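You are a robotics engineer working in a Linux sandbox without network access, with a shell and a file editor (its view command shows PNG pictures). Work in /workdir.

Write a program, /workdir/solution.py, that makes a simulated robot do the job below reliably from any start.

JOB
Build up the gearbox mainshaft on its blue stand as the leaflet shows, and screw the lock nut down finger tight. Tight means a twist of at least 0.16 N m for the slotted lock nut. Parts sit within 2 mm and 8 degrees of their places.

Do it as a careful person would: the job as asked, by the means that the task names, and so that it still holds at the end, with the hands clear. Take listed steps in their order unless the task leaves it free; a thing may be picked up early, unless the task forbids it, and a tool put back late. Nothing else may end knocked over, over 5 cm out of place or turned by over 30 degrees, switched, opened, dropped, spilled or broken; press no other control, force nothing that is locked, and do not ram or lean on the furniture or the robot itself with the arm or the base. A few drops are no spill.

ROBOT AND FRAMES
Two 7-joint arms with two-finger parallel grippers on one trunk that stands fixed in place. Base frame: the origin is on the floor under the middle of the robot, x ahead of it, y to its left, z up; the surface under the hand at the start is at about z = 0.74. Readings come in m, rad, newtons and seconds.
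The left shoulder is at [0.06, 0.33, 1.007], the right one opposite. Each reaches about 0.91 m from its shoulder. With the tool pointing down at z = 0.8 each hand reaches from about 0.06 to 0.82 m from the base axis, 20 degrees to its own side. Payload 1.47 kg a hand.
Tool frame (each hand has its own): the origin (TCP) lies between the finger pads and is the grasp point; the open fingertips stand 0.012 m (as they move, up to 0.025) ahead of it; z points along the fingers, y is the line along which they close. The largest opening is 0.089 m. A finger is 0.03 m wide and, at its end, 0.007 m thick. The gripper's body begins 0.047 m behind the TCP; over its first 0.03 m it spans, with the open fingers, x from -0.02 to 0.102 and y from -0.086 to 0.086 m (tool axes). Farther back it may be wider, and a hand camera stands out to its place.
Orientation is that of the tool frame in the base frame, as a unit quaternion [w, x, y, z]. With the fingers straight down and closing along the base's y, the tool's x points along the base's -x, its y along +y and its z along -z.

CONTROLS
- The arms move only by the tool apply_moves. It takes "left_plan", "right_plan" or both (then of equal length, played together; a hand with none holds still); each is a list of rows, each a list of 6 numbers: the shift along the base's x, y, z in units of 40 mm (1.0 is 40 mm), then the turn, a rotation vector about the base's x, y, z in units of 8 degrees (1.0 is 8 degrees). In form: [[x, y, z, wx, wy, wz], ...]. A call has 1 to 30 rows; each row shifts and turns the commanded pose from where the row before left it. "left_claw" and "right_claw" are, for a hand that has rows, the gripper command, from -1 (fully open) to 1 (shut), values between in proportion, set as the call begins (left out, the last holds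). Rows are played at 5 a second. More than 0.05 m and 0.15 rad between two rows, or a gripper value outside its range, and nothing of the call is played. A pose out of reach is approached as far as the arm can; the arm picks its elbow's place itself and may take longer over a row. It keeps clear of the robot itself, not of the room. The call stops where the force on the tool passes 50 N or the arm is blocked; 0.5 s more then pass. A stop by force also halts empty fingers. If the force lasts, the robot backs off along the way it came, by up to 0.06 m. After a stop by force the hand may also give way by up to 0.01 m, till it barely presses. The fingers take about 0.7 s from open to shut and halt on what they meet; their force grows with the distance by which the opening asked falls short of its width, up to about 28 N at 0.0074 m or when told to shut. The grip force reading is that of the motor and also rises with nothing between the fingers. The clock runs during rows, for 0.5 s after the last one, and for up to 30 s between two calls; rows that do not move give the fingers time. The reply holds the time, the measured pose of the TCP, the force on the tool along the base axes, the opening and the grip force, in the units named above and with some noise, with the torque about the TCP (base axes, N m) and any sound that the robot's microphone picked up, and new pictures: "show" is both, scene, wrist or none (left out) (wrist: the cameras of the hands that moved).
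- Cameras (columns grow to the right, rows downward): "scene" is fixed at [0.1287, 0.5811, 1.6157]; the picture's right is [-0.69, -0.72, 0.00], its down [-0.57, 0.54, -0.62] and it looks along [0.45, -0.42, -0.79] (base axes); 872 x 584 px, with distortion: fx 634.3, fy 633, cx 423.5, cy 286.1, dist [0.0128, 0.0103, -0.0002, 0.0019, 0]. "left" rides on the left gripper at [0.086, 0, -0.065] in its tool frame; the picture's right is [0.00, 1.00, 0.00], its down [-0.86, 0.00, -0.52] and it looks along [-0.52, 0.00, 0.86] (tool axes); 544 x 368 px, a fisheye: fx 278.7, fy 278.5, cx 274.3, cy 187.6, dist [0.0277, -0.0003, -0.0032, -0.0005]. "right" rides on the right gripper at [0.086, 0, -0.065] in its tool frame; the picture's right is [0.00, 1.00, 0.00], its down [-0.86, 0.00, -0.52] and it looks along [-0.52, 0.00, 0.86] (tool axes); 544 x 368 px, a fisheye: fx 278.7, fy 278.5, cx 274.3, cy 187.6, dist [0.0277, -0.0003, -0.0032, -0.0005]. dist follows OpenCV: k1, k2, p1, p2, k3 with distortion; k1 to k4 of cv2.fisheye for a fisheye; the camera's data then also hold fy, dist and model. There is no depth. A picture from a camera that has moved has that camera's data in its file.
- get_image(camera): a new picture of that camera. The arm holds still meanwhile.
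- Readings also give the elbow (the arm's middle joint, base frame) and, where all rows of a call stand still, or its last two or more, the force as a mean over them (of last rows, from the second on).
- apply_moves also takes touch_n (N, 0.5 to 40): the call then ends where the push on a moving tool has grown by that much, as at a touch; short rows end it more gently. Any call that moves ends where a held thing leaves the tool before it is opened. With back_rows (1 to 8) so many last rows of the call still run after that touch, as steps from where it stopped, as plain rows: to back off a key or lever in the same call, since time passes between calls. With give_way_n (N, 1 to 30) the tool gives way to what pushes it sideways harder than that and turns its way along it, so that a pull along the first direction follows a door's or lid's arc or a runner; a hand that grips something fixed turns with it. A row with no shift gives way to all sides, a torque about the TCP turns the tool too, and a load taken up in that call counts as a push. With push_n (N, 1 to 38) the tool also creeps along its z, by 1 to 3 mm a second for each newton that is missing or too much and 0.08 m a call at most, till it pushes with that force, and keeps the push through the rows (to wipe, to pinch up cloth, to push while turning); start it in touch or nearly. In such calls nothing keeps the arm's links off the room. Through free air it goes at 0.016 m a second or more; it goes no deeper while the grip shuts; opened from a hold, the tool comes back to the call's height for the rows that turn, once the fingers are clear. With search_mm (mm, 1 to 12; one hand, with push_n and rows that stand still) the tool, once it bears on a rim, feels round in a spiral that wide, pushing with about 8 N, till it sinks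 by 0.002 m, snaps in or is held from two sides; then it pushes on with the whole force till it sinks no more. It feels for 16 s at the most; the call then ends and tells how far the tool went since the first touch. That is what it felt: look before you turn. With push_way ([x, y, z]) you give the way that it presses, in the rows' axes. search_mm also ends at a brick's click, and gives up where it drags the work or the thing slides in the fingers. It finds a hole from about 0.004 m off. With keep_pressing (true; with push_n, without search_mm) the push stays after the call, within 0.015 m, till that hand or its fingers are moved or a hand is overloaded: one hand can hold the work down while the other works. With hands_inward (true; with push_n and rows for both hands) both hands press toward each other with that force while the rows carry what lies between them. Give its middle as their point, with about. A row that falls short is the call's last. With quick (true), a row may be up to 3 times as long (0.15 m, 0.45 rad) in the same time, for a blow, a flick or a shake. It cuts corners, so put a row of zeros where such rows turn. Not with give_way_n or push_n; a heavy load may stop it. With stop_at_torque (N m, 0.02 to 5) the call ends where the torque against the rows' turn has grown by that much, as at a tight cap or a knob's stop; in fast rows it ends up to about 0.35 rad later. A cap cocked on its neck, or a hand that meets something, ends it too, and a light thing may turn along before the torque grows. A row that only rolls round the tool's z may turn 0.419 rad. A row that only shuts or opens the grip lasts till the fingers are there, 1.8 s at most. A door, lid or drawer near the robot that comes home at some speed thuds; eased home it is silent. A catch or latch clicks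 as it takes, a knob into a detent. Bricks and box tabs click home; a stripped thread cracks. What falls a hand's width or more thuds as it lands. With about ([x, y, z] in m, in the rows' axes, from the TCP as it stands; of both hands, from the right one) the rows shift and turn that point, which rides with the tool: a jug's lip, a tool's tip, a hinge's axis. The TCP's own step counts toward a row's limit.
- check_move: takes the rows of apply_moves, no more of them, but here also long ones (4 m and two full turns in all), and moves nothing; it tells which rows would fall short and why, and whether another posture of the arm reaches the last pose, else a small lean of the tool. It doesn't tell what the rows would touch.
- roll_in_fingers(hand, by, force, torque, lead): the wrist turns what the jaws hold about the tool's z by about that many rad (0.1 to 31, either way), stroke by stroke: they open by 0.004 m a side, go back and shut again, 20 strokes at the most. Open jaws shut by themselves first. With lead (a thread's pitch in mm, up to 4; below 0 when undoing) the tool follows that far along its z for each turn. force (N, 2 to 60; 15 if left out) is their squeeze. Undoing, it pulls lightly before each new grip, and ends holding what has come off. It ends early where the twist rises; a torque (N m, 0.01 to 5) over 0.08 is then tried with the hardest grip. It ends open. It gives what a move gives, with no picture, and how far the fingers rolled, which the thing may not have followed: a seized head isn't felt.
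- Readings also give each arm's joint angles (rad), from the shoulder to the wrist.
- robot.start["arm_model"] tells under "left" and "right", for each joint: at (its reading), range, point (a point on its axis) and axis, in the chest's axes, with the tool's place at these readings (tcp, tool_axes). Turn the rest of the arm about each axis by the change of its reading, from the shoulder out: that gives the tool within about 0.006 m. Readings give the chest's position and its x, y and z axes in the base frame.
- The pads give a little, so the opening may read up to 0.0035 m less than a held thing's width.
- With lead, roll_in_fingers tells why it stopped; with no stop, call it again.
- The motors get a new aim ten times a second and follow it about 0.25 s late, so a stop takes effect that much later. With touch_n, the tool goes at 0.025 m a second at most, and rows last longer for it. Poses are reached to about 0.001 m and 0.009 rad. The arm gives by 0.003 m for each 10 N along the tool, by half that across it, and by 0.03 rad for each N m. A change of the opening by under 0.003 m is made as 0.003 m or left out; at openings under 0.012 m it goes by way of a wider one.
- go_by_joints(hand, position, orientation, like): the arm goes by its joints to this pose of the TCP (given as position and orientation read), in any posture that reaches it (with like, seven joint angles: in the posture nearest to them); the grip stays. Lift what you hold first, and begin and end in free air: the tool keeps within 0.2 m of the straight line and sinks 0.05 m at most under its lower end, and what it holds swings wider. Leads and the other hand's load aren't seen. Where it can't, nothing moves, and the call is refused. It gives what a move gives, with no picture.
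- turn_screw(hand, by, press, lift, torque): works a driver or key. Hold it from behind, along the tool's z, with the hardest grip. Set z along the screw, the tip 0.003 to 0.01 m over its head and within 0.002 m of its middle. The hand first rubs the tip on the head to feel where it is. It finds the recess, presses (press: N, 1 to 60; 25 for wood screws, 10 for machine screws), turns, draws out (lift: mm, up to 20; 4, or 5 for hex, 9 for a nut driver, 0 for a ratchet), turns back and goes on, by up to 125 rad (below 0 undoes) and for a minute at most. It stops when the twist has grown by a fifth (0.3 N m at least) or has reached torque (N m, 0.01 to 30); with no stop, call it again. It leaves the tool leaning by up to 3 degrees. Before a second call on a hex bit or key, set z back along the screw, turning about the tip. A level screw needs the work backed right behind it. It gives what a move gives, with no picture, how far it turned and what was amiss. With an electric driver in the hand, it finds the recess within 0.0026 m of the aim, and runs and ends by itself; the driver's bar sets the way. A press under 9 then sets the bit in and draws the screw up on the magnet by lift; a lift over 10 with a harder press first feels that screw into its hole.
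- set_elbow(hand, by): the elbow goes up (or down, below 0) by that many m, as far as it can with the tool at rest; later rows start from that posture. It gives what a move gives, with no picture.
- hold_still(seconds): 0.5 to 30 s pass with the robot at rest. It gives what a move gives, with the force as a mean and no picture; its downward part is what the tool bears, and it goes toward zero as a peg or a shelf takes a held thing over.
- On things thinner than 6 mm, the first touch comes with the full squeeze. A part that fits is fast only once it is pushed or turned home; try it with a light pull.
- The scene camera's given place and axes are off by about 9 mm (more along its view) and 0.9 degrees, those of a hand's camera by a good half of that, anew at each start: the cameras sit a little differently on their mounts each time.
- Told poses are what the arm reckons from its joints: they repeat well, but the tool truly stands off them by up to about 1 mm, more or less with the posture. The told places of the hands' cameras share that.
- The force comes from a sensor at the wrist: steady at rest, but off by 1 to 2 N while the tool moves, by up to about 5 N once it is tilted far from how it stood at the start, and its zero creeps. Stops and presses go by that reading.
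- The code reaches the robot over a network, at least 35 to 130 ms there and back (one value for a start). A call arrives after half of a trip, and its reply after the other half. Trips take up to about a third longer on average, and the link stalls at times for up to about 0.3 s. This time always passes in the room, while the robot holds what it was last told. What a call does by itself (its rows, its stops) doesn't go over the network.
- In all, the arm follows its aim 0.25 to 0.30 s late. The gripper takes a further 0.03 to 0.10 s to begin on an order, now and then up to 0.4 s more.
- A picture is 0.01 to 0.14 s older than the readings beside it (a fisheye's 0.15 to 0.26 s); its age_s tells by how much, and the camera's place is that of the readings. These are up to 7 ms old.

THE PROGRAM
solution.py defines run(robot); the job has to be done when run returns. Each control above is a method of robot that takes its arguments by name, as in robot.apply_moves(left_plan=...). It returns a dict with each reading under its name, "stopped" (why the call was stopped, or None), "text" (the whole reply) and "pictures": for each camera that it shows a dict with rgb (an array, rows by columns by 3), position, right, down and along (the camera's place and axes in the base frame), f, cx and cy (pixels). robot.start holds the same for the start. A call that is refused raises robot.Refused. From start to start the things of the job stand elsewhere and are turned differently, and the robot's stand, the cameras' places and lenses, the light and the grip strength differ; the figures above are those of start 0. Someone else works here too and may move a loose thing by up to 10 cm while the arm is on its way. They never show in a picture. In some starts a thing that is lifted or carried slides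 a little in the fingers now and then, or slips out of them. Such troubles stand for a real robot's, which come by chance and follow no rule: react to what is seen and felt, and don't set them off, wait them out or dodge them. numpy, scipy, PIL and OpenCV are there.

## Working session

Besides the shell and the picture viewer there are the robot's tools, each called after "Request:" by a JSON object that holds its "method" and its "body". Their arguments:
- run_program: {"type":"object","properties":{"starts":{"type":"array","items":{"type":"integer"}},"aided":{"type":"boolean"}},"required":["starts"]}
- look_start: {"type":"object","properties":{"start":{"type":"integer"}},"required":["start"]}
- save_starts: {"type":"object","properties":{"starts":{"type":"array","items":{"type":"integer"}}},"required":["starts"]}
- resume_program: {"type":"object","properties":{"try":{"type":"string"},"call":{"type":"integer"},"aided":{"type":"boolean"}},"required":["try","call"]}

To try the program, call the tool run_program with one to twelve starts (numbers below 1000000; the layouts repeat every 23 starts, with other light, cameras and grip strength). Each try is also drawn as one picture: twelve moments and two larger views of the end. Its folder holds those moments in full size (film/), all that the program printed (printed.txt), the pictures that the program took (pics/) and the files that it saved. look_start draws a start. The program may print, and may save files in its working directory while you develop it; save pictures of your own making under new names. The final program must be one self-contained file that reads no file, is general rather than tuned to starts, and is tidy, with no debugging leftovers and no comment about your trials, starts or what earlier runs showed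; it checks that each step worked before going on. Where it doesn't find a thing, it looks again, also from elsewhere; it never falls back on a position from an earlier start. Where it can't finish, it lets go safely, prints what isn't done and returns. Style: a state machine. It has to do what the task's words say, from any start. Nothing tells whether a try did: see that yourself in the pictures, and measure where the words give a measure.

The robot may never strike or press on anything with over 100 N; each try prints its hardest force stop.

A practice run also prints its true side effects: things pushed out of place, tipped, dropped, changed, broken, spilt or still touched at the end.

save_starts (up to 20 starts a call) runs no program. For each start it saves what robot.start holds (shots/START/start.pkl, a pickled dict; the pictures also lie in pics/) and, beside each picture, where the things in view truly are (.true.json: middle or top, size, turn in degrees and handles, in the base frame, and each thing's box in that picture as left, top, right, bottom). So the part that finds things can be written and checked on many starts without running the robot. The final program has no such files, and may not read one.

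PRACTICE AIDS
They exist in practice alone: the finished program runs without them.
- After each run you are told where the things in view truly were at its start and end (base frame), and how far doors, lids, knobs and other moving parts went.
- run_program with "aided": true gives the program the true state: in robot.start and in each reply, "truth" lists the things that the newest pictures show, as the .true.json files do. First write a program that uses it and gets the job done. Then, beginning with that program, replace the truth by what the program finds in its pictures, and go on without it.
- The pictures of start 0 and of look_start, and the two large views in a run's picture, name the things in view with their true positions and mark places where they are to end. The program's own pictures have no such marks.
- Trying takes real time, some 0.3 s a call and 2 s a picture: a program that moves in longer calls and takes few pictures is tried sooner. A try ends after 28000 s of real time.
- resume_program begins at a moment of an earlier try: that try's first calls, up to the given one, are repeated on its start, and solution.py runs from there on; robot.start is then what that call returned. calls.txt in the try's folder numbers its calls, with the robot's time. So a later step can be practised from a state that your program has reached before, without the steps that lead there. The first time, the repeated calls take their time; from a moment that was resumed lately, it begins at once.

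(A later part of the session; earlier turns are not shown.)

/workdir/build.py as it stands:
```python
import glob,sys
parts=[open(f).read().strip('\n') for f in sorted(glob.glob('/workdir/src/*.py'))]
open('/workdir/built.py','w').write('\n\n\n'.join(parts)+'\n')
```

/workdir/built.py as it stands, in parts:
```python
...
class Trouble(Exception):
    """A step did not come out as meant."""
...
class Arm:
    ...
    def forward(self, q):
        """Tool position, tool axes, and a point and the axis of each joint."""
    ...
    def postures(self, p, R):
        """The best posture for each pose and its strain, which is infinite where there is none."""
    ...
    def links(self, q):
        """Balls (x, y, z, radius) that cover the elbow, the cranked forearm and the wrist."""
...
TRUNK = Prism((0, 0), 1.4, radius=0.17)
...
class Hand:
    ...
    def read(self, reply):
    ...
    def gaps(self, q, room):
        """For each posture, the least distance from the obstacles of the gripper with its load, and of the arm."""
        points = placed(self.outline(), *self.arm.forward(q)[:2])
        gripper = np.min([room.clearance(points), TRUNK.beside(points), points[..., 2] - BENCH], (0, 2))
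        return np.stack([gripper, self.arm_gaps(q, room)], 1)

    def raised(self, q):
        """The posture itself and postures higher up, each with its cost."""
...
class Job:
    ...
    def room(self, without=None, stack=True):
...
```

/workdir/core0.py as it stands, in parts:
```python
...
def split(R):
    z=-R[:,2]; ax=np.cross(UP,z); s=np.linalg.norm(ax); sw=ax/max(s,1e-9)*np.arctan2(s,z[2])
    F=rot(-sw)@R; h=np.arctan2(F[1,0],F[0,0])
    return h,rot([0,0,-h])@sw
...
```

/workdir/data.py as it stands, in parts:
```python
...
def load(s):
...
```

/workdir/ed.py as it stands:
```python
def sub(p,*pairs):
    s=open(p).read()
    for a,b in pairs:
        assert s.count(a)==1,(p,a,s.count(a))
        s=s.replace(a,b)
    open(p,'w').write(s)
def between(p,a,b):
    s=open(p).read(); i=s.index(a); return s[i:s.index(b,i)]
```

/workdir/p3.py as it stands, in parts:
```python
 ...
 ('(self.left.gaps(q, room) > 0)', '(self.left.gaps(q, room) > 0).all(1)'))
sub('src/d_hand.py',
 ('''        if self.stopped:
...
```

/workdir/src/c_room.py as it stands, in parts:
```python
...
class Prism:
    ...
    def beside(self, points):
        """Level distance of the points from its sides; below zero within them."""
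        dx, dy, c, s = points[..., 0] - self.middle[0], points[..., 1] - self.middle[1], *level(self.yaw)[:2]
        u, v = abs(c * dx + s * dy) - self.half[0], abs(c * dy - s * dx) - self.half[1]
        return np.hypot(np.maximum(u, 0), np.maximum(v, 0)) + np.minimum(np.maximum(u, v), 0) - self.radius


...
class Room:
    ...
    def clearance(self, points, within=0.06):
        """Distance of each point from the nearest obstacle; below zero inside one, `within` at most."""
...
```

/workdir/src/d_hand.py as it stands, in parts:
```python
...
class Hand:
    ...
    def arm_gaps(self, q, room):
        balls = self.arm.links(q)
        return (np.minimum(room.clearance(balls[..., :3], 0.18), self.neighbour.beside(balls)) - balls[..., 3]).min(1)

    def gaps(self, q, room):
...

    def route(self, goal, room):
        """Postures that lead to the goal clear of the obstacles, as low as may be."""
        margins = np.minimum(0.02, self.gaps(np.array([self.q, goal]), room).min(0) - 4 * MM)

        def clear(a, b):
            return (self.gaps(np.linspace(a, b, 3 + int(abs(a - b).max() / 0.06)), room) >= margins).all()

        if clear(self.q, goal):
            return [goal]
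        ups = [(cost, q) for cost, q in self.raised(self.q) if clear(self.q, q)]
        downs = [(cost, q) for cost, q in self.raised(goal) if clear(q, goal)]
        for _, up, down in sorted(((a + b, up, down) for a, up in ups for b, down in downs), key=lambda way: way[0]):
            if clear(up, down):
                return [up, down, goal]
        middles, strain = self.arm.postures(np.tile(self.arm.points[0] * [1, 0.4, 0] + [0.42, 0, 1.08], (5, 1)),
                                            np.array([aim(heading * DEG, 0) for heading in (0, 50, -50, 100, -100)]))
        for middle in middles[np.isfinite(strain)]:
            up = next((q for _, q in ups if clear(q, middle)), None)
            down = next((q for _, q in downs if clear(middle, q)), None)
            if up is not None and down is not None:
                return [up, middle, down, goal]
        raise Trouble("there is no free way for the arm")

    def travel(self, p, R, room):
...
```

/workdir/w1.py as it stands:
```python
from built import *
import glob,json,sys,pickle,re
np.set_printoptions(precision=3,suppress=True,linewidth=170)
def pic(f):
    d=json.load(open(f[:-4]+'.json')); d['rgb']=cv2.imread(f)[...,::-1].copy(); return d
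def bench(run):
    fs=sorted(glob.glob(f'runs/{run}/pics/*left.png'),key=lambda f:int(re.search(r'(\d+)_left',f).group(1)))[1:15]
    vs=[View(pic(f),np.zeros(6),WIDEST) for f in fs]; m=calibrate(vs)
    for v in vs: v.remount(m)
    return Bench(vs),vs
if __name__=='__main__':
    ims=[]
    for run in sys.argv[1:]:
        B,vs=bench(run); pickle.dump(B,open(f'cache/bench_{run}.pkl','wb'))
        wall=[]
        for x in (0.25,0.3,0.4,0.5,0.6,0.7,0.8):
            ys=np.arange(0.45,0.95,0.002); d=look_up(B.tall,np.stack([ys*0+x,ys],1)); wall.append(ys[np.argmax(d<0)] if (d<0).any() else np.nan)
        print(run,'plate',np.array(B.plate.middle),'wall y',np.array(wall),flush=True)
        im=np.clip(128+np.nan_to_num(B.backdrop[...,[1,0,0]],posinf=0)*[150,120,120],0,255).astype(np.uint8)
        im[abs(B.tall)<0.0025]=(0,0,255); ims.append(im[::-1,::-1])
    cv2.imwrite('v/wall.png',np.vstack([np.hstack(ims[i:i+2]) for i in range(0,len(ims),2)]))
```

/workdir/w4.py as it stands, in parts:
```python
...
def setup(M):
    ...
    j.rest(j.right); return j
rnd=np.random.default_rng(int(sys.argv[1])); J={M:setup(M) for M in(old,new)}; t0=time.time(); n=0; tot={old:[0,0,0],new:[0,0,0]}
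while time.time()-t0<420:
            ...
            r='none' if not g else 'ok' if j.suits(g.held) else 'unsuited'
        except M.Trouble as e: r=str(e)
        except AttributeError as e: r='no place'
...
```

```bash
cd /workdir && cp built_043.py solution.py && cat src/h_grasp.py src/i_job.py
```

```text
HOVER = 0.055
LEANS = {50 * DEG: 0.0, 58 * DEG: 0.1, 68 * DEG: 0.5, 35 * DEG: 0.5, 18 * DEG: 0.9, 0.0: 0.8}


def lowest_edge(width):
    """The point of the tool midway between the lowest corners of its leaning pads."""
    return np.array([-0.015, 0, fingertip(width)])


def pad_point(lean, width, shallow=0.0):
    """The point of the tool, level with the lowest edge of its leaning pads, that goes on a part's axis."""
    ahead = np.clip(3 * MM * (1 / np.tan(lean + 1e-3) - np.tan(lean)), -1.5 * MM, 15 * MM) + shallow
    return lowest_edge(width) + ahead * np.array([np.cos(lean), 0, np.sin(lean)])


def room_for_shaft(point, up):
    """How far the shaft may reach past a point of the tool before it meets the palm or the camera."""
    along = (GRIPPER_BODY - point) @ up
    in_way = np.linalg.norm(GRIPPER_BODY - point - along[:, None] * up, axis=1) < 0.0115
    return along[in_way].min(initial=1.0) - 3 * MM


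def upright(held, heading, foot):
    """The pose of the tool that stands the held part upright with its foot at this place."""
    R = aim(heading, 0) @ tilt_to(-held.axis).T
    return foot - R @ held.foot, R


def can_stand(held):
    return angle_between(held.axis, -UP) < max(LEANS) + 5 * DEG and held.axis[0] > -0.2


def put_down(held, heading, place):
    """The pose of the tool that stands the held part on this place, on its rim if the hand would be too low."""
    if can_stand(held):
        return upright(held, heading, place)
    axis = aim(heading, 0) @ held.axis
    R = tilt_to(axis * [1, 1, 0]) @ tilt_to(axis).T @ aim(heading, 0)
    return place + UP * held.kind.diameter / 2 - R @ held.middle, R


@dataclass
class Grasp:
    p: np.ndarray
    R: np.ndarray
    opening: float
    held: Part      # the part as it will sit in the fingers
    cost: float

    @property
    def away(self):
        """The way up along the pads."""
        return unit(UP - self.R[:, 1] * self.R[2, 1])


def holds(part):
    """Ways to hold a part: tool axes that will do, the part as it then sits in the fingers, and a cost."""
    kind, lying = part.kind, part.lying
    if part.lies_flat:
        ways = [(lean, 0.6 * MM, LEANS[lean]) for lean in (50 * DEG, 58 * DEG, 0.0)]
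    elif kind.thin:
        ways = [(lean, -3 * MM, cost) for lean, cost in LEANS.items()]
    else:
        ways = [(lean, kind.belt[0] + rise, cost + 100 * rise) for lean, cost in LEANS.items()
                for rise in (3 * MM, 6 * MM, 10 * MM) if kind.belt[0] + rise < kind.belt[1] - 4.5 * MM]
    bearing = np.arctan2(part.axis[1], part.axis[0])
    turns = np.array([rot(UP * (bearing + turn)) for turn in np.arange(36) * 10 * DEG])
    axes = [part.axis, -part.axis] if lying and kind not in ONE_WAY_UP else [part.axis]
    for axis, (lean, rise, cost) in product(axes, ways):
        up = aim(0, lean).T @ UP
        middle = pad_point(lean, kind.diameter, 2.5 * MM * lying) + up * (kind.height / 2 - rise)
        yield tilt_to(axis) @ turns @ aim(0, lean), Part(kind, middle, up), cost
    for lean, quarter, shallow in product((0, 25 * DEG, 45 * DEG), range(4), (0, kind.height / 3)) if lying else ():
        R, width = turns[9 * quarter] @ aim(0, lean), kind.height if quarter % 2 else kind.diameter
        held = Part(kind, pad_point(lean, width, shallow) + 5 * MM * R.T @ UP, R.T @ part.axis)
        yield rot(np.outer(np.arange(-2, 3) * 10 * DEG, part.axis)) @ R, held, 2.0 + lean + 150 * shallow


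def handiest(hand, options, room):
    """The cheapest of these grasps that the arm can reach, or None."""
    options.sort(key=lambda grasp: grasp.cost)
    best = None
    for first in range(0, len(options), 120):
        some = options[first:first + 120]
        if best and best.cost < some[0].cost:
            break
        p, R = np.array([grasp.p for grasp in some]), np.array([grasp.R for grasp in some])
        q, strain = hand.arm.postures(p, R)
        above, reached = hand.arm.solve(p + HOVER * np.array([grasp.away for grasp in some]), R, q, 14)
        gap = np.minimum(hand.arm_gaps(q, room), hand.arm_gaps(above, room))
        extra = strain + 0.1 * abs(q - hand.q).max(1) + 20 * np.maximum(0.025 - gap, 0)
        for i in np.flatnonzero(reached & np.isfinite(strain) & (gap > 0.004)):
            some[i].cost += extra[i]
            best = some[i] if best is None or some[i].cost < best.cost else best
    return best


def plan_grasp(hand, part, room, suits):
    """The best grasp that the hand can reach, or None. Holds that suit the next step come first."""
    options, margin = [], (0.25 if part.lies_flat else 1.5) * MM
    for (R, held, cost), (slack, extra) in product(holds(part), ((16 * MM, 0), (8 * MM, 0.5))):
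        p, opening = part.middle - R @ held.middle, min(held.gripped + slack, WIDEST)
        points = placed(np.vstack([gripper_points(opening), *finger_points(held.gripped)]), p, R)
        free = np.flatnonzero((points[..., 2].min(1) > BENCH + margin) & (TRUNK.beside(points).min(1) > 0.03))
        free = free[room.clearance(points[free], 0.004).min(1) > margin]
        tight = 1 - room.clearance(points[free] + 0.004 * UP, 0.012).min(1) / 0.012
        cost += extra + (0 if suits(held) else 5)
        options += [Grasp(p[i], R[i], opening, held, cost + 2 * squeeze ** 2) for i, squeeze in zip(free, tight)]
    return handiest(hand, options, room)


def plan_drag(hand, part, room):
    """A pose of the shut fingertips in the bore, on the face or behind a lying part, and a shift into the open."""
    shifts, body = 0.05 * circle(12), part.prism()
    spot = np.array([*part.middle[:2], part.low if part.lying else body.top])
    freedom = room.clearance(np.array([*spot[:2], BENCH]) + np.linspace(0.4, 1, 3)[:, None, None] * shifts).sum(0)
    freedom -= 0.5 * np.linalg.norm((spot + shifts - RESTS[hand.side][0])[:, :2], axis=1)
    R = np.array([aim(heading * DEG, lean * DEG) for heading, lean in product(range(0, 360, 15), (35, 50, 62))])
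    offsets = -body.radius - np.array([0.012, 0.024]) if part.lying else [0.0, part.kind.rims[:2].mean()]
    for shift in shifts[np.argsort(-freedom)[:7]] * (1.5 if part.lying else 1):
        options = []
        for cost, offset in enumerate(offsets):
            p = spot + offset * unit(shift) - R @ lowest_edge(0) - 0.012 * part.lying * unit(R[:, :, 2] * [1, 1, 0])
            points = placed(gripper_points(0), p + 4 * MM * UP, R) + np.linspace(0, shift, 3)[:, None, None]
            free = (room.clearance(points, 0.004) > 2 * MM) & (TRUNK.beside(points) > 0.03)
            free &= Room([body]).clearance(points[0]) > 2 * MM
            options += [Grasp(p[i], R[i], 0.0, None, 2.0 * cost) for i in np.flatnonzero(free.all((0, 2)))]
        if best := handiest(hand, options, room):
            return best, shift
    raise Trouble("neither hand can reach it")
# Camera x and y, heading and lean of the hand for each picture of the survey.
SURVEY = [(0.56, 0.3, 120, 20), (0.48, 0.5, 90, 20), (0.66, 0.5, 90, 20), (0.8, 0.48, 15, 20), (0.66, 0.24, 40, 45),
          (0.78, 0.3, 0, 10), (0.48, 0.3, 0, 10), (0.4, 0.14, -90, 25), (0.62, 0.12, -80, 45), (0.72, 0.04, 0, 20),
          (0.74, -0.1, -45, 30), (0.64, -0.2, -90, 30), (0.48, -0.2, -90, 10), (0.48, 0.0, -150, 30)]
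SHAFT_HEIGHT = 0.1765
JOURNAL = 0.025
NUT_PITCH = 1.5
NUT_TORQUE = 0.25
PROBE_LEAN = 64 * DEG
PROBE_OPENING = 0.0205
TWIST, STROKE = 64 * DEG, 13 * DEG
# How far these parts go onto the tip before they are let go, to be pressed or screwed home.
STARTED_AT = {BALL_BEARING: 0.013, LOCK_NUT: 0.007}
ATTEMPTS = 10


class Job:
    """The state machine. Each state is a method that returns the next state, or None at the end."""

    def __init__(self, robot):
        self.left, self.right = Hand(robot, "left"), Hand(robot, "right")
        self.hand = self.left
        self.bench = self.tip = self.heading = self.part = self.grasp = self.survey_views = self.views = None
        self.feel_error = None      # by how much a felt height reads too high
        self.step = self.attempts = self.surveys = 0
        self.threaded = False       # the present part is, or may be, on the shaft
        self.tight = False          # the nut has stopped the wrist

    def run(self):
        state = self.survey
        while state:
            try:
                state = state()
            except (Trouble, ValueError) as trouble:    # a fit to unusable pictures raises ValueError
                print(f"{self.kind.name}: {trouble}")
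                self.attempts += 1
                state = self.recover
            if state and self.attempts > ATTEMPTS:
                state = self.give_up

    @property
    def kind(self):
        return STEPS[min(self.step, len(STEPS) - 1)][0]

    @property
    def seat(self):
        return BENCH + STEPS[self.step][1]

    @property
    def at_shaft(self):
        return self.tip is not None and np.linalg.norm((self.hand.p - self.tip)[:2]) < 0.035

    def on_axis(self, height):
        return np.array([*self.tip[:2], height])

    def room(self, without=None, stack=True):
        if self.bench is None:
            return UNEXPLORED
        middle = self.bench.plate.middle if self.tip is None else self.tip
        prisms = [self.bench.wall, self.bench.plate, Prism(middle, BENCH + 0.042, 0.03)]
        prisms += self.bench.boards + self.bench.clutter
        prisms += [peg for peg in self.bench.bare_pegs if without is None or peg.beside(without.middle) > 0]
        prisms += [part.prism() for part in self.bench.parts if part is not without]
        if stack:
            prisms += [Prism(middle, BENCH + SHAFT_HEIGHT + 0.007, 0.015)]
            prisms += [Prism(middle, BENCH + seat + kind.height, kind.diameter / 2)
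                       for kind, seat in STEPS[:self.step + self.threaded]]
        return Room(prisms, self.bench.tall, middle[1])

    def rest(self, hand):
        hand.travel(*RESTS[hand.side], self.room())

    # Looking

    def survey(self):
        """Photographs the bench, calibrates the camera and finds all that is still to be fitted."""
        self.rest(self.right)
        self.left.grip(WIDEST)
        shift = 0.03 * min(self.surveys, 1) * level(2.4 * self.surveys)
        self.surveys += 1
        views, room = [], self.room()
        for x, y, heading, lean in SURVEY:
            R = aim(heading * DEG, lean * DEG)
            places = np.array([x, y, 1.08]) - R @ LENS + np.array([shift, 0 * shift])
            q, strain = self.left.arm.postures(places, np.array([R, R]))
            usable = np.isfinite(strain) & (self.left.gaps(q, room) > 0).all(1)
            if usable.any():
                self.left.travel(places[usable.argmax()], R, room)
                views.append(self.left.look())
        if self.left.mount is None:
            self.left.mount = calibrate(views)
            for view in views:
                view.remount(self.left.mount)
        if self.feel_error is None:
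            self.bench = Bench(views)
        self.bench.parts.clear()
        self.bench.find_parts(views, [kind for kind, _ in STEPS[self.step:]], self.room())
        self.survey_views = views
        return self.gauge_shaft if self.feel_error is None else self.locate

    def gauge_shaft(self):
        """Measures the tip as the camera will see it while threading, then feels for the collar and the axis."""
        self.tip = np.array([*self.bench.plate.middle, BENCH + SHAFT_HEIGHT])
        self.heading = self.choose_heading()
        R = aim(self.heading, 50 * DEG)
        offset = 0.012 * UP - R @ pad_point(50 * DEG, 0.04)
        self.left.travel(self.tip + offset + 0.02 * UP, R, self.room())
        for _ in range(4):
            self.left.settle(self.tip + offset, R)
            tip = Part(SHAFT_TIP, self.tip - UP * SHAFT_TIP.height / 2, UP)
            self.tip[:2] = centred(self.left.look(), tip, 2.5 * MM).middle[:2]
            if np.linalg.norm((self.tip - tip.middle)[:2]) < 0.4 * MM:
                break
        error = self.feel_top(0.030, self.tip[2] + 0.004, self.seat - 0.006) - self.seat
        if abs(error) > 4 * MM:
            raise Trouble("the shaft's collar is not where it was expected")
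        self.feel_axis()
        self.feel_error = error
        self.withdraw()
        return self.locate

    def feel_axis(self):
        """Shuts the fingers on the shaft, which draws the hand sideways onto its axis."""
        hand = self.left
        hand.slide(hand.p + 0.012 * UP)
        hand.grip(0)
        if abs(hand.width - JOURNAL) > 3 * MM:
            raise Trouble("the fingers did not close on the shaft")
        across = unit(hand.R[:, 1] * [1, 1, 0])
        self.tip += across * ((hand.p + hand.R @ lowest_edge(hand.width) - self.tip) @ across)
        hand.grip(JOURNAL + 0.012)

    def choose_heading(self):
        """A heading at the shaft from which the hand reaches every seat and can twist a part by one spline."""
        room = self.room(stack=False)
        for heading in np.array([-100, -90, -80, -110, 10, 0, 20]) * DEG:
            poses = [(aim(heading + twist, lean), height) for twist, height in ((0, 0.2), (0, 0.05), (TWIST, 0.08))
                     for lean in (50 * DEG, 68 * DEG)]
            p = np.array([self.on_axis(BENCH + height) - R @ pad_point(50 * DEG, 0.04) for R, height in poses])
            q, strain = self.left.arm.postures(p, np.array([R for R, _ in poses]))
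            if np.isfinite(strain).all() and self.left.arm_gaps(q, room).min() > 0.005:
                return heading
        raise Trouble("the hand cannot work at the shaft")

    def close_looks(self, part):
        """Two pictures of a part from different sides, past the shaft and the tall things."""
        ways = np.vstack([UP * np.cos(slant) + circle(12) * np.sin(slant) for slant in (0.52, 0.75)])
        place, steep, views = part.middle, ways[:, 2] > 0.8, []
        open_sight = self.room(part).sight(place, ways) > 0.012
        if part.lying and not part.kind.tube:
            open_sight &= abs(ways @ part.axis) > 0.4
        self.left.grip(WIDEST)
        for _ in range(2):
            fresh = open_sight & (angle_between(ways, views[0].p - place) > 0.7 if views else True)
            for distance, usable in (0.19, steep), (0.26, steep), (0.24, ~steep), (0.33, True):
                view = self.left.view_from(place, ways[fresh & usable], distance, self.room())
                if view:
                    views.append(view)
                    break
        return views

    def doubt(self, part, reason, grave=False):
        """Asks for a new survey, unless the doubt is slight and the last survey found the part again in spite of it."""
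        if grave or not any(part.repeats(wrong) for wrong in self.bench.mistakes):
            self.bench.mistakes.append(part)
            raise Trouble(reason)

    def measure(self, part, views):
        """Fits the part to the views and lays it level where it stands on level ground."""
        crops = Crops(views, part.middle)
        found = crops.search(self.kind, part.middle, fallen=part.lying)
< truncated lines 302-379 >
...asp.p - 2 * MM * UP * self.part.lies_flat, grasp.R, step=0.005, touch=5)
        if np.linalg.norm(hand.p - grasp.p) > 3.5 * MM:
            raise Trouble("the fingers met something on their way down")
        self.bench.note_taken(self.part)
        self.close_on(hand, Part(self.part.kind, self.part.middle, grasp.R @ grasp.held.axis))
        self.bench.parts.remove(self.part)
        hand.slide(hand.p + HOVER * grasp.away, step=0.008)

    def hover(self, grasp):
        self.hand.grip(grasp.opening)
        self.hand.travel(grasp.p + HOVER * grasp.away, grasp.R, self.room())

    def close_on(self, hand, part):
        """Shuts the fingers on the part, which centres it between them."""
        hand.grip(0)
        held = part.moved(-hand.R.T @ hand.p, hand.R.T)
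        if not -(1.8 + 0.4 * part.kind.teeth) * MM < hand.width - held.gripped < MM:
            self.bench.mistakes.append(part)
            raise Trouble("the fingers did not close on it")
        square = [1, 0, 1] if held.gripped == part.kind.diameter else [0, 1, 0]
        hand.held = Part(part.kind, held.middle * [1, 0, 1], unit(held.axis * square))

    def free_place(self):
        """A pose that puts the held part on a free piece of the bench, or else back where it was taken."""
        hand, room = self.hand, self.room()
        places = box_points((0.34, 0.54), self.tip[1] + np.array([-0.3, 0.3]), (BENCH, BENCH), 0.02)
        cost = np.linalg.norm(places - [0.44, self.tip[1], BENCH], axis=1) - 6 * room.clearance(places, 0.08)
        places = places[np.argsort(cost)[:40]]
        for place in places:
            p, R = map(np.array, zip(*(put_down(hand.held, heading, place) for heading in np.arange(24) * 15 * DEG)))
            q, strain = hand.arm.postures(p, R)
            points = placed(hand.outline(hand.width + 0.016), p + 2 * MM * UP, R)
            free = (room.clearance(points).min(1) > MM) & (TRUNK.beside(points).min(1) > 0.03)
            free &= (placed(GRIPPER_BODY, p, R)[..., 2].min(1) > BENCH + 4 * MM) & (hand.arm_gaps(q, room) > 0.01)
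            cost = np.where(free, strain + 0.2 * abs(q - hand.q).max(1), np.inf)
            if not can_stand(hand.held):
                cost = (cost + np.roll(cost, 12)) / 2       # it may have to be taken again from the other side
            if cost.min() < 2:
                return p[cost.argmin()], R[cost.argmin()]
        return self.grasp.p, self.grasp.R

    def set_down(self, p, R):
        hand, held = self.hand, self.hand.held
        hand.travel(p + 0.045 * UP, R, self.room())
        hand.settle(p + 0.02 * UP, R)
        hand.slide(p - 4 * MM * UP, R, step=0.004, touch=4)
        hand.grip(hand.width + 0.016)
        self.part = held.moved(hand.p, hand.R).laid_on(BENCH)
        self.bench.parts.append(self.part)
        hand.slide(hand.p + HOVER * UP)

    def set_aside(self):
        """Puts the part where the left hand can take it well."""
        self.set_down(*self.free_place())
        if self.hand is self.right:
            self.rest(self.right)
            self.hand = self.left
        self.attempts += 1
        return self.locate

    def turn_over(self):
        """Stands a part that is upside down on its rim, and takes it again from the other side."""
        hand = self.left
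        hand.held = Part(self.kind, hand.held.middle, -hand.held.axis)
        self.set_down(*self.free_place())
        grasp = plan_grasp(hand, self.part, self.room(self.part), can_stand)
        if not grasp:
            raise Trouble("it cannot be reached on its rim")
        self.take(grasp)
        return self.set_aside

    # Work at the shaft

    def look_in_hand(self):
        """Measures how the part sits in the fingers. They centre it, but it may have slid along them."""
        hand = self.left
        view = hand.look()
        before, pads = hand.held.moved(hand.p, hand.R), hand.R[:, 1]

        def between_pads(kind, middles, axes):
            return -(((middles - before.middle) @ pads) / 0.008) ** 2

        crops = Crops([view], before.middle)
        found = max((crops.fit(before, (shift, shift, 1e-5), 1e-4, between_pads) for shift in (0.001, 0.004)),
                    key=lambda part: part.score)
        hand.held = centred(view, found, MM).moved(-hand.R.T @ hand.p, hand.R.T)
        hand.held.middle[1] = 0

    @property
    def foot(self):
        return self.left.p + self.left.R @ self.left.held.foot

    def thread(self):
        """Brings the part over the tip, works it down as far as the hand can go and lets go."""
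        hand = self.left
        hand.travel(*upright(hand.held, self.heading, self.tip + 0.035 * UP), self.room())
        self.threaded = True
        for height in self.tip[2] + 0.012, None, None:
            height = height or self.foot[2] + 0.005
            hand.slide(hand.p + UP * (height - self.foot[2]), step=0.008, touch=None if height > self.tip[2] else 12)
            self.centre()
            if self.work_down():
                break
        if self.foot[2] > self.tip[2] - 4 * MM:
            hand.slide(hand.p + 0.03 * UP)
            self.threaded = False
            return self.set_aside
        if self.kind is LOCK_NUT and not self.rests_on_thread():
            self.withdraw()
            self.threaded = False
            return self.turn_over
        hand.grip(hand.width + 0.016)
        return self.press if self.kind is BALL_BEARING else self.check

    def rests_on_thread(self):
        """Pushes lightly on the held nut. One that is upside down does not catch, but slides on."""
        self.left.slide(self.left.p + UP * (self.seat + 3 * MM - self.foot[2]), step=0.002, touch=4)
        return self.foot[2] > self.seat + 5.5 * MM

    def centre(self):
        """Stands the held part upright on the shaft's axis, at its present height."""
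        hand = self.left
        self.look_in_hand()
        p, R = upright(hand.held, self.heading, self.on_axis(self.foot[2]))
        if self.foot[2] > self.tip[2] + 2 * MM:
            hand.settle(p, R)
        else:
            hand.slide(p, R, touch=12)

    def finger_stop(self):
        """The height at which fingers that hold the present part come down on the parts below."""
        wider = [seat + kind.belt[1] for kind, seat in STEPS[:self.step] if kind.diameter > self.kind.diameter - MM]
        return BENCH + max(wider, default=0)

    def release_height(self):
        """How far down the hand is to take the foot of the held part."""
        hand = self.left
        if self.kind in STARTED_AT:
            return self.tip[2] - STARTED_AT[self.kind]
        under_foot = self.foot[2] - placed(np.vstack(finger_points(hand.width)), hand.p, hand.R)[:, 2].min()
        return max(self.seat, self.deepest(hand.held) + 2 * MM, self.finger_stop() + under_foot)

    def work_down(self):
        """Lowers the held part. Where it catches, the hand presses and twists it to and fro, then feels round."""
        hand, kind, goal = self.left, self.kind, self.release_height()
        span = 2 * np.pi / kind.splines + 4 * DEG if kind.splines else 2 * STROKE
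        push = {"push_n": 14 if kind.splines else 5 if kind.thin else 10, "push_way": [0, 0, -1]}
        strokes = int(np.ceil(span / STROKE))
        ways, free, idle = cycle([1] * strokes + [-1] * strokes), True, 0
        for _ in range(60):
            before = self.foot[2]
            if free:
                hand.slide(hand.p + UP * (goal - 2 * MM - before), step=0.005, touch=5)
            elif idle < 2 * strokes:
                rows = [[0, 0, 0, 0, 0, next(ways) * span / strokes / 6 / (8 * DEG)]] * 6
                hand.play(rows, about=(self.foot - hand.p).tolist(), give_way_n=2, **push)
            elif idle == 2 * strokes and kind is not BALL_BEARING:
                hand.play([[0.0] * 6] * 3, search_mm=3, **push)
            else:
                break
            sunk = before - self.foot[2]
            if self.foot[2] < goal + 2 * MM:
                return True
            idle = 0 if free or sunk > 0.5 * MM else idle + 1
            free = not free and sunk > 6 * MM
        return self.foot[2] < self.seat + 8 * MM

    def press(self):
        """Presses the ball bearing home with upright fingertips, which twist it to and fro."""
        hand, R = self.left, aim(self.heading, 0)
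        self.withdraw()
        hand.travel(self.tip + 0.06 * UP, R, self.room())
        hand.grip(PROBE_OPENING)
        hand.settle(self.tip + UP * (0.018 + fingertip(hand.width)), R)
        hand.slide(self.on_axis(self.seat + fingertip(hand.width)), R, step=0.005, touch=5)
        idle = 0
        for stroke in range(30):
            before = hand.p[2]
            hand.play([[0, 0, 0, 0, 0, 0.5 * (-1) ** stroke]] * 6, push_n=min(18 + 6 * stroke, 36))
            idle = 0 if hand.p[2] < before - 0.3 * MM else idle + 1
            if idle == 2:
                break
        self.withdraw()
        return self.check

    def feel_top(self, opening, start, end):
        """Lowers the fingertips on both sides of the shaft between two heights; gives that at which they stop."""
        hand = self.left
        R, corner = aim(self.heading, PROBE_LEAN), lowest_edge(opening)
        if angle_between(hand.R[:, 2], UP) > 150 * DEG or np.linalg.norm((hand.p - self.tip)[:2]) > 0.04:
            start = self.tip[2] + 0.025
            hand.travel(self.on_axis(start + 0.01) - R @ corner, R, self.room())
        hand.slide(hand.p + UP * max(0, start - placed(corner[None], hand.p, hand.R)[0, 2]), step=0.015)
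        hand.settle(self.on_axis(start) - R @ corner, R)
        hand.grip(opening)
        corner = lowest_edge(hand.width)
        hand.slide(self.on_axis(end) - R @ corner, R, step=0.005, touch=8)
        return (hand.p + hand.R @ corner)[2]

    def withdraw(self):
        hand = self.left
        hand.slide(hand.p + UP * max(0.01, self.tip[2] + 0.035 - placed(hand.outline(), hand.p, hand.R)[:, 2].min()))

    def check(self):
        """Presses on the part and feels whether it sits at its height."""
        hand, kind = self.left, self.kind
        top = self.seat + kind.height
        start = np.clip(hand.p[2] + kind.height - 0.008, top + 0.008, self.tip[2] + kind.height + 0.004)
        felt = self.feel_top(max(kind.bore + 2.5 * MM, PROBE_OPENING), start, top - (0.005 if kind.thin else 0.010))
        excess = felt - self.feel_error - top
        if excess < -(1.7 if kind.thin else 7) * MM:
            print(f"{kind.name}: it is not on the shaft")
            self.withdraw()
            self.attempts, self.threaded = self.attempts + 1, False
            return self.survey
        print(f"{kind.name}: {excess / MM:+.1f} mm from its seat")
        self.threaded = True
        if excess < 1.5 * MM and (self.tight or kind is not LOCK_NUT):
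            self.withdraw()
            self.step, self.attempts, self.threaded = self.step + 1, 0, False
            return self.locate if self.step < len(STEPS) else self.finish
        self.part = Part(kind, self.on_axis(self.seat + excess + kind.height / 2), UP)
        self.attempts += 1
        if kind is LOCK_NUT and self.part.foot[2] < self.tip[2] - 4.5 * MM:
            return self.tighten
        return self.press if kind is BALL_BEARING else self.reseat

    def reseat(self):
        """Frees a part that is stuck on the shaft and lowers it again."""
        hand, kind = self.left, self.kind
        rise = max(-3 * MM if kind.thin else kind.belt[0] + 3 * MM, self.finger_stop() + 1.5 * MM - self.part.foot[2])
        if rise > kind.belt[1] - 3 * MM:
            return self.check
        hand.slide(hand.p + 0.006 * UP)
        hand.grip(kind.diameter + 0.016)
        R = aim(self.heading, 58 * DEG)
        p = self.part.foot + rise * UP - R @ pad_point(58 * DEG, kind.diameter)
        hand.settle(p + UP * (kind.height - rise + 0.006), R)
        hand.slide(p, R, step=0.005, touch=5)
        self.close_on(hand, self.part)
        hand.slide(hand.p + 0.003 * UP, step=0.002, touch=15)
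        self.centre()
        self.work_down()
        hand.grip(hand.width + 0.016)
        return self.check

    def tighten(self):
        """Rolls the nut down until a new grip turns it no further. One that has jammed is first turned back."""
        hand, foot, opening = self.left, self.part.foot[2], LOCK_NUT.diameter + 0.014
        self.withdraw()
        hand.grip(opening)
        hand.travel(self.tip + 0.06 * UP, aim(self.heading, 0), self.room())
        turns = [-6] * self.tight + [31] * 8
        self.tight = False
        for turn in turns:
            R, lead = tilt_to(-hand.R[:, 2]).T @ hand.R, np.copysign(NUT_PITCH, turn)
            hand.settle(self.on_axis(max(foot, self.seat) + 4 * MM + fingertip(LOCK_NUT.diameter)), R)
            hand.call("roll_in_fingers", hand="left", by=turn, force=15, torque=NUT_TORQUE, lead=float(lead))
            foot -= lead * MM * hand.rolled / (2 * np.pi)
            self.tight = turn > 0 and "torque" in (hand.stopped or "") and hand.rolled < 0.5
            hand.grip(opening)
            if self.tight:
                break
        self.withdraw()
        return self.check

    # Ends and recovery

    def clear_off(self):
        """Lifts the working hand out of whatever it was doing."""
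        hand = self.hand
        low = placed(hand.outline(), hand.p, hand.R)[:, 2].min()
        if not hand.held or self.at_shaft and low < self.tip[2]:
            hand.grip(hand.width + 0.012)
        if self.at_shaft:
            self.withdraw()
        elif low < BENCH + 0.05:
            hand.slide(hand.p + UP * (BENCH + 0.06 - low), step=0.015)

    def recover(self):
        """Sets down what is still held. Feels for a part that may be on the shaft; otherwise looks for it anew."""
        self.clear_off()
        if self.hand.held:
            self.threaded = False
            return self.set_aside
        if self.hand is self.right:
            self.rest(self.right)
            self.hand = self.left
        if self.feel_error is not None and (self.threaded or self.at_shaft or self.attempts == ATTEMPTS // 2):
            self.left.travel(self.tip + 0.07 * UP, aim(self.heading, PROBE_LEAN), self.room())
            return self.check
        return self.survey

    def finish(self):
        self.rest(self.left)
        print("The mainshaft is built up and the lock nut is tight.")

    def give_up(self):
        """Lets go safely and tells what is left undone."""
        hand = self.hand
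        for action in (self.clear_off,
                       lambda: hand.held and self.set_down(*self.free_place()),
                       lambda: hand.held and self.set_down(self.grasp.p, self.grasp.R),
                       lambda: self.rest(hand)):
            try:
                action()
            except Trouble as trouble:
                print(f"While leaving: {trouble}")
        print("Not done:", ", ".join(kind.name for kind, _ in STEPS[self.step:]))


def run(robot):
    Job(robot).run()
```

```bash
cd /workdir && sed -n 150,245p src/i_job.py
```

```text
        if part.lying and not part.kind.tube:
            open_sight &= abs(ways @ part.axis) > 0.4
        self.left.grip(WIDEST)
        for _ in range(2):
            fresh = open_sight & (angle_between(ways, views[0].p - place) > 0.7 if views else True)
            for distance, usable in (0.19, steep), (0.26, steep), (0.24, ~steep), (0.33, True):
                view = self.left.view_from(place, ways[fresh & usable], distance, self.room())
                if view:
                    views.append(view)
                    break
        return views

    def doubt(self, part, reason, grave=False):
        """Asks for a new survey, unless the doubt is slight and the last survey found the part again in spite of it."""
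        if grave or not any(part.repeats(wrong) for wrong in self.bench.mistakes):
            self.bench.mistakes.append(part)
            raise Trouble(reason)

    def measure(self, part, views):
        """Fits the part to the views and lays it level where it stands on level ground."""
        crops = Crops(views, part.middle)
        found = crops.search(self.kind, part.middle, fallen=part.lying)
        if found.kind is part.kind:
            found = max(found, crops.fit(part, 0.001, 0.05, resting), key=lambda fit: fit.score)
        ground, slack = self.bench.ground(found)
        axis = unit(found.axis * [1, 1, 0]) if found.lying else UP
        if angle_between(found.axis, axis) < slack:
            flat = Part(found.kind, found.middle + (found.axis - axis) * part.kind.height / 2 * (not found.lying), axis)
            flat = crops.fit(flat.laid_on(ground), (0.002, 0.002, 0.001), 1e-4)
            if abs(flat.low - ground) < 4 * MM or part.kind.thin:
                found = flat.laid_on(ground)
        if found.score < 0.05 or crops.judge(found) < -0.33:
            self.doubt(part, "it is not where it was seen", grave=found.score < 0.05)
        self.bench.parts[self.bench.parts.index(part)] = self.part = found

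    def locate(self):
        """Looks closely at the next part."""
        parts = [part for part in self.bench.parts if part.kind.name == self.kind.name]
        if not parts:
            raise Trouble("it is not in sight")
        part = min(parts, key=lambda part: np.linalg.norm(part.middle - self.tip))
        self.views = (self.close_looks(part) + nearest(self.survey_views, part.middle, self.room(part)))[:2]
        self.measure(part, self.views)
        return self.pick

    # Handling

    def suits(self, held):
        """Whether a part that is held like this can be turned over, or lowered before the shaft meets the hand."""
        lean = angle_between(held.axis, -UP)
        if held.kind is not self.kind:
            return lean > 45 * DEG
        if self.kind is LOCK_NUT:
            return can_stand(held) and lean > 54 * DEG
        return can_stand(held) and self.deepest(held) < self.seat + (0.018 if self.step < 3 else 0)

    def deepest(self, held):
        return self.tip[2] - room_for_shaft(held.foot, held.axis)

    def pick(self):
        """Takes the part; the right hand takes what the left cannot reach."""
        grasp = plan_grasp(self.left, self.part, self.room(self.part), self.suits)
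        if grasp:
            self.hover(grasp)
            view = self.left.look()
            self.measure(self.part, self.views + [view])
            latest = Crops([view], self.part.middle)
            again = latest.fit(self.part, (0.003, 0.003, 0.001), 1e-4)
            if np.linalg.norm((again.middle - self.part.middle)[:2]) > 3 * MM or latest.judge(again) < -0.45:
                self.doubt(self.part, "it has moved")
            grasp = plan_grasp(self.left, self.part, self.room(self.part), self.suits)
        if not grasp:
            grasp = plan_grasp(self.right, self.part, self.room(self.part), can_stand)
            if not grasp:
                return self.drag
            self.rest(self.left)
            self.hand = self.right
        self.take(grasp)
        if self.hand is self.right or not self.suits(grasp.held):
            return self.set_aside
        return self.thread if self.hand.held.kind is self.kind else self.turn_over

    def drag(self):
        """Draws a part that cannot be gripped where it lies into the open, with the shut fingertips."""
        hand, part = self.left, self.part
        touch, shift = plan_drag(hand, part, self.room(part))
        self.hover(touch)
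        hand.settle(touch.p + 0.015 * UP, touch.R)
        hand.slide(touch.p - UP * (part.prism().top - part.low + 2 * MM), touch.R, step=0.004, touch=4)
        hand.play([[*shift / 25 / 0.04, 0, 0, 0]] * 25, push_n=7, push_way=[0, 0, -1], touch_n=15)
        hand.slide(hand.p + HOVER * UP)
        self.bench.note_taken(part)
        self.attempts += 1
        return self.survey

    def take(self, grasp):
```

```bash
cd /workdir && sed -e 's/^        except M.Trouble as e: r=str(e)/        except M.Trouble as e:\n            r=str(e)\n            if M is new and "free way" in r:\n                pickle.dump(dict(q=j.left.q,step=step,xy=xy,width=j.left.width,held=j.left.held,parts=j.bench.parts,goal=GOAL[0]),open("cache\/trap.pkl","wb")); import traceback; traceback.print_exc(); print(j.left.q,GOAL[0]); sys.exit()/' -e 's/^rnd=np.random/GOAL=[0]; _r=Hand.route\ndef rr(self,goal,room): GOAL[0]=goal; return _r(self,goal,room)\nHand.route=rr\nrnd=np.random/' -e 's/for M in(old,new)/for M in(new,)/' -e 's/^    if res\[0\]\[0\].*//' w4.py > w5.py && timeout 500 python3 w5.py 0
```

```text
blocked posture gap mm [-18.852]
[ 2.194  0.991 -1.286  2.864 -0.32   0.588  2.531] [ 0.08   0.602 -0.     1.423  1.026  1.41  -2.007]Traceback (most recent call last):
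  File "/workdir/w5.py", line 29, in <module>
    j.left.travel(*(M.upright(g.held,j.heading,j.tip+.035*UP) if j.suits(g.held) else (lambda p,R:(p+.045*UP,R))(*j.free_place())),j.room())
    ~~~~~~~~~~~~~^^^^^^^^^^^^^^^^^^^^^^^^^^^^^^^^^^^^^^^^^^^^^^^^^^^^^^^^^^^^^^^^^^^^^^^^^^^^^^^^^^^^^^^^^^^^^^^^^^^^^^^^^^^^^^^^^^^^^^^^^^^
  File "/workdir/built.py", line 396, in travel
    for corner in self.route(goal[0], room):
                  ~~~~~~~~~~^^^^^^^^^^^^^^^
  File "/workdir/w5.py", line 17, in rr
    def rr(self,goal,room): GOAL[0]=goal; return _r(self,goal,room)
                                                 ~~^^^^^^^^^^^^^^^^
  File "/workdir/built.py", line 389, in route
    raise Trouble("there is no free way for the arm")
built.Trouble: there is no free way for the arm
```

```bash
cd /workdir && cat > w6.py <<'E'
exec(open('w4.py').read().split('rnd=np')[0])
T=pickle.load(open('cache/trap.pkl','rb')); j=setup(new); h=j.left; j.step=T['step']; h.q,h.width,h.held=T['q'],T['width'],T['held']; j.bench.parts=T['parts']; room=j.room()
h.p,h.R=[a[0] for a in h.arm.forward(h.q[None])[:2]]
print(h.arm.limits.T); print('p',h.p,'z',h.R[:,2],'x',h.R[:,0]); print(h.arm.links(h.q[None])[0]); print('gaps',h.gaps(np.array([h.q,T['goal']]),room)*1e3)
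for c,q in h.raised(h.q): print(round(c,2),q,(h.gaps(np.linspace(h.q,q,12),room).min(0)*1e3),h.gaps(np.linspace(q,T['goal'],40),room).min(0)*1e3)
middles, strain = h.arm.postures(np.tile(h.arm.points[0] * [1, 0.4, 0] + [0.42, 0, 1.08], (5, 1)),np.array([aim(heading * DEG, 0) for heading in (0, 50, -50, 100, -100)]))
for m in middles: print(m,np.max([h.gaps(np.linspace(q,m,40),room).min(0)*1e3 for c,q in h.raised(h.q)],0))
E
python3 w6.py 0
```

```text
blocked posture gap mm [-18.852]
[[-3.054 -2.025 -3.054 -0.052 -3.054 -1.658 -3.054]
 [ 3.054  2.059  3.054  3.159  3.054  3.107  3.054]]
p [0.358 0.37  0.824] z [ 0.362  0.878 -0.312] x [-0.141  0.382  0.913]
[[-0.047  0.095  1.155  0.12 ]
 [ 0.062  0.077  1.088  0.12 ]
 [ 0.121  0.119  1.035  0.08 ]
 [ 0.17   0.154  0.991  0.08 ]
 [ 0.22   0.189  0.947  0.08 ]
 [ 0.296  0.22   0.877  0.05 ]
 [ 0.282  0.185  0.89   0.05 ]
 [ 0.267  0.15   0.902  0.05 ]]
gaps [[53.183 60.   ]
 [28.    60.   ]]
0.0 [ 2.194  0.991 -1.286  2.864 -0.32   0.588  2.531] [53.183 60.   ] [-105.93   23.24]
0.03 [ 2.453  1.508 -1.186  2.867  0.648  0.741  1.744] [53.183 60.   ] [-188.093   -0.15 ]
0.06 [ 2.486  1.51  -1.306  2.893  0.572  0.769  1.698] [53.183 60.   ] [-174.801    3.789]
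0.1 [ 2.515  1.521 -1.474  2.911  0.457  0.804  1.636] [53.183 60.   ] [-157.242    1.013]
0.15 [ 2.522  1.537 -1.688  2.903  0.304  0.842  1.561] [53.183 60.   ] [-136.876  -20.539]
0.22 [ 2.486  1.532 -1.965  2.839  0.098  0.885  1.466] [53.183 60.   ] [-111.388    2.648]
0.04 [ 2.565  1.477 -1.184  2.909  0.626  0.806  1.794] [53.183 60.   ] [-180.53    -1.647]
0.07 [ 2.733  1.472 -1.315  2.972  0.528  0.926  1.788] [53.183 60.   ] [-160.684    0.493]
0.04 [ 2.507  1.503 -1.144  2.929  0.708  0.736  1.728] [53.183 60.   ] [-190.973   -1.731]
0.07 [ 2.611  1.508 -1.231  3.023  0.681  0.772  1.666] [53.183 60.   ] [-179.994    0.924]
0.04 [ 2.514  1.483 -1.218  2.847  0.577  0.814  1.807] [53.183 60.   ] [-178.15    -0.544]
0.07 [ 2.602  1.474 -1.358  2.842  0.456  0.921  1.805] [53.183 60.   ] [-157.676    1.816]
0.12 [ 2.687  1.489 -1.526  2.803  0.327  1.062  1.777] [53.183 60.   ] [-135.101    4.414]
0.18 [ 2.735  1.521 -1.7    2.713  0.203  1.22   1.72 ] [53.183 60.   ] [-114.138    7.421]
0.27 [ 2.717  1.549 -1.886  2.53   0.081  1.405  1.623] [53.183 60.   ] [-91.142   9.32 ]
[ 0.441 -0.048  0.     1.771 -0.     1.419  0.441] [17.426 60.   ]
[ 0.441 -0.049  0.     1.772 -0.     1.419  1.313] [16.33 60.  ]
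[ 0.441 -0.049  0.     1.772 -0.     1.419 -0.432] [16.43 60.  ]
[ 0.441 -0.049  0.     1.772 -0.     1.419  2.186] [18.639 60.   ]
[ 0.441 -0.049  0.     1.772 -0.     1.419 -1.304] [15.475 60.   ]
```

```bash
cd /workdir && cat > /tmp/e.py <<'E'
from ed import sub
sub('src/d_hand.py',
('''        return (np.minimum(room.clearance(balls[..., :3], 0.18), self.neighbour.beside(balls)) - balls[..., 3]).min(1)
''','''        gaps = np.minimum(room.clearance(balls[..., :3], 0.18), self.neighbour.beside(balls)) - balls[..., 3]
        return np.minimum(gaps, TRUNK.beside(balls) - 0.04).min(1)
'''),
('''    def route(self, goal, room):
        """Postures that lead to the goal clear of the obstacles, as low as may be."""
        margins = np.minimum(0.02, self.gaps''','''    def route(self, goal, room, margin):
        """Postures that lead to the goal clear of the obstacles, as low as may be; None if there are none."""
        margins = np.minimum(margin, self.gaps'''),
('''                return [up, middle, down, goal]
        raise Trouble("there is no free way for the arm")
''','''                return [up, middle, down, goal]
        return None
'''),
('''        for corner in self.route(goal[0], room):
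''','''        corners = self.route(goal[0], room, 0.02) or self.route(goal[0], room, 0.008)
        if not corners:
            raise Trouble("there is no free way for the arm")
        for corner in corners:
'''))
E
PYTHONPATH=. python3 /tmp/e.py && python3 build.py && (python3 w4.py 0 > o1.txt 2>&1 & python3 w4.py 2 > o2.txt 2>&1; wait; tail -n 40 o1.txt o2.txt)
```

```text
==> o1.txt <==
blocked posture gap mm [-18.852]
5 [0.329 0.413] 0 [('ok', -61), ('ok', 35)]
13 [0.832 0.304] 90 [('none', 60), ('none', 60)]
13 [0.826 0.342] 90 [('none', 31), ('none', 31)]
9 [0.577 0.511] 90 [('ok', -26), ('ok', 49)]
8 [0.352 0.41 ] 0 [('ok', -47), ('ok', 30)]
8 [0.39  0.547] 20 [('ok', -56), ('ok', 12)]
2 [0.36  0.475] 12 [('ok', -71), ('ok', 25)]
8 [0.467 0.453] 20 [('ok', -13), ('ok', 27)]
2 [0.308 0.421] 20 [('a pose is out of reach', 27), ('ok', 8)]
2 [0.419 0.4  ] 0 [('ok', -31), ('ok', 21)]
1 [0.816 0.307] 0 [('none', 54), ('none', 54)]
1 [0.482 0.369] 20 [('ok', -59), ('ok', 57)]
8 [0.348 0.506] 90 [('ok', -47), ('ok', 42)]
11 [0.463 0.467] 12 [('ok', -13), ('ok', 33)]
8 [0.389 0.399] 0 [('ok', -33), ('ok', 35)]
13 [0.316 0.395] 0 [('ok', -58), ('ok', 30)]
4 [0.322 0.353] 0 [('ok', -3), ('ok', 39)]
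13 [0.31  0.336] 0 [('ok', -19), ('ok', 22)]
1 [0.572 0.4  ] 20 [('ok', -59), ('ok', 48)]
13 [0.828 0.31 ] 0 [('none', 60), ('none', 60)]
13 [0.815 0.317] 12 [('none', 44), ('none', 44)]
8 [0.448 0.312] 12 [('ok', -18), ('ok', 49)]
9 [0.841 0.321] 0 [('none', 58), ('none', 58)]
291 old (grasped, into wall, suited) [284, np.int64(16), 281] new [285, np.int64(0), 282]

==> o2.txt <==
blocked posture gap mm [-18.852]
4 [0.495 0.353] 12 [('ok', -18), ('ok', 60)]
4 [0.393 0.4  ] 0 [('ok', -36), ('ok', 34)]
5 [0.358 0.43 ] 0 [('ok', -69), ('ok', 21)]
5 [0.359 0.544] 12 [('ok', -25), ('ok', 12)]
11 [0.411 0.525] 20 [('ok', -54), ('ok', 38)]
13 [0.505 0.373] 0 [('ok', -1), ('ok', 24)]
7 [0.819 0.312] 20 [('none', 48), ('none', 48)]
2 [0.53  0.341] 20 [('ok', -18), ('ok', 34)]
11 [0.422 0.524] 20 [('ok', -59), ('ok', 39)]
8 [0.582 0.437] 20 [('ok', -32), ('ok', 34)]
4 [0.842 0.335] 12 [('none', 38), ('none', 38)]
2 [0.352 0.546] 0 [('ok', -2), ('ok', 8)]
5 [0.386 0.342] 12 [('ok', -44), ('ok', 20)]
13 [0.568 0.416] 20 [('ok', -36), ('ok', 32)]
5 [0.344 0.575] 90 [('ok', -6), ('ok', 60)]
11 [0.317 0.557] 90 [('ok', -54), ('ok', 14)]
8 [0.836 0.347] 12 [('none', 25), ('none', 35)]
4 [0.417 0.53 ] 20 [('ok', -37), ('ok', 33)]
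11 [0.342 0.403] 0 [('ok', -46), ('ok', 21)]
1 [0.346 0.546] 0 [('ok', -71), ('ok', 9)]
284 old (grasped, into wall, suited) [281, np.int64(18), 277] new [281, np.int64(0), 277]
```

```bash
cd /workdir && (python3 w3.py 0 > o1.txt 2>&1 & python3 w3.py 1 > o2.txt 2>&1; wait; cat o1.txt o2.txt | cut -c1-220); python3 unused.py; awk 'length>120' built.py | wc -l
```

```text
start312 wall 0.788 | old wall gap   54 cost 6.5 J 180 ['7: unsuited'] | new wall gap   54 cost 6.5 J 180 ['7: unsuited']
start314 wall 0.640 | old wall gap   49 cost 7.1 J 198 [] | new wall gap   49 cost 6.9 J 196 ['heading -80.0']
start316 wall 0.738 | old wall gap   25 cost 9.5 J 215 [] | new wall gap   31 cost 9.4 J 215 []
start318 wall 0.788 | old wall gap   44 cost 9.2 J 209 [] | new wall gap   44 cost 9.2 J 209 []
start320 wall 0.640 | old wall gap    1 cost 7.6 J 192 ['5: unsuited'] | new wall gap   25 cost 7.7 J 191 ['heading -80.0', '5: unsuited']
start322 wall 0.740 | old wall gap   36 cost 8.0 J 205 [] | new wall gap   36 cost 8.0 J 205 []
start301 wall 0.736 | old wall gap   28 cost 8.0 J 196 [] | new wall gap   28 cost 8.0 J 196 []
start303 wall 0.686 | old wall gap   10 cost 7.5 J 191 [] | new wall gap   22 cost 7.7 J 199 []
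start305 wall 0.640 | old wall gap   26 cost 9.6 J 199 [] | new wall gap   29 cost 9.6 J 196 ['heading -80.0']
start307 wall 0.836 | old wall gap   46 cost 6.5 J 189 [] | new wall gap   46 cost 6.6 J 190 []
start309 wall 0.738 | old wall gap   68 cost 8.0 J 208 ['9: 1 looks', '9: no left grasp'] | new wall gap   68 cost 8.1 J 209 ['9: 1 looks', '9: no left grasp']
start311 wall 0.786 | old wall gap   27 cost 8.8 J 202 [] | new wall gap   27 cost 8.8 J 201 []
start313 wall 0.692 | old wall gap   43 cost 5.5 J 203 [] | new wall gap   43 cost 5.5 J 203 []
start315 wall 0.742 | old wall gap   46 cost 7.3 J 200 ['1: 1 looks', '1: no left grasp'] | new wall gap   46 cost 7.3 J 200 ['1: 1 looks', '1: no left grasp']
start317 wall 0.784 | old wall gap   32 cost 8.4 J 201 [] | new wall gap   32 cost 8.3 J 201 []
start319 wall 0.838 | old wall gap   33 cost 7.7 J 200 [] | new wall gap   33 cost 7.7 J 200 []
start321 wall 0.736 | old wall gap   36 cost 9.2 J 205 [] | new wall gap   36 cost 9.2 J 206 []
start323 wall 0.686 | old wall gap   31 cost 9.6 J 221 ['10: 1 looks'] | new wall gap   31 cost 9.7 J 221 ['10: 1 looks']
start302 wall 0.740 | old wall gap   26 cost 6.6 J 194 [] | new wall gap   26 cost 6.7 J 194 []
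start304 wall 0.640 | old wall gap   25 cost 8.5 J 207 ['11: 1 looks', '11: no left grasp'] | new wall gap   25 cost 8.3 J 195 ['heading -80.0', '11: 1 looks', '11: no left grasp']
start306 wall 0.738 | old wall gap   30 cost 5.9 J 196 [] | new wall gap   30 cost 6.0 J 197 []
start308 wall 0.690 | old wall gap    9 cost 6.9 J 198 ['4: unsuited'] | new wall gap    9 cost 7.0 J 200 ['4: unsuited']
start310 wall 0.640 | old wall gap   19 cost 6.4 J 204 ['1: unsuited'] | new wall gap   26 cost 6.4 J 196 ['heading -80.0', '1: unsuited']
arg between_pads kind
arg between_pads axes
0
```

```bash
cd /workdir && rm -rf src_bak4 && cp -r src src_bak4 && cp built.py built_047.py && cp built.py solution.py && python3 -c "import solution"
```

```text
(no output)
```

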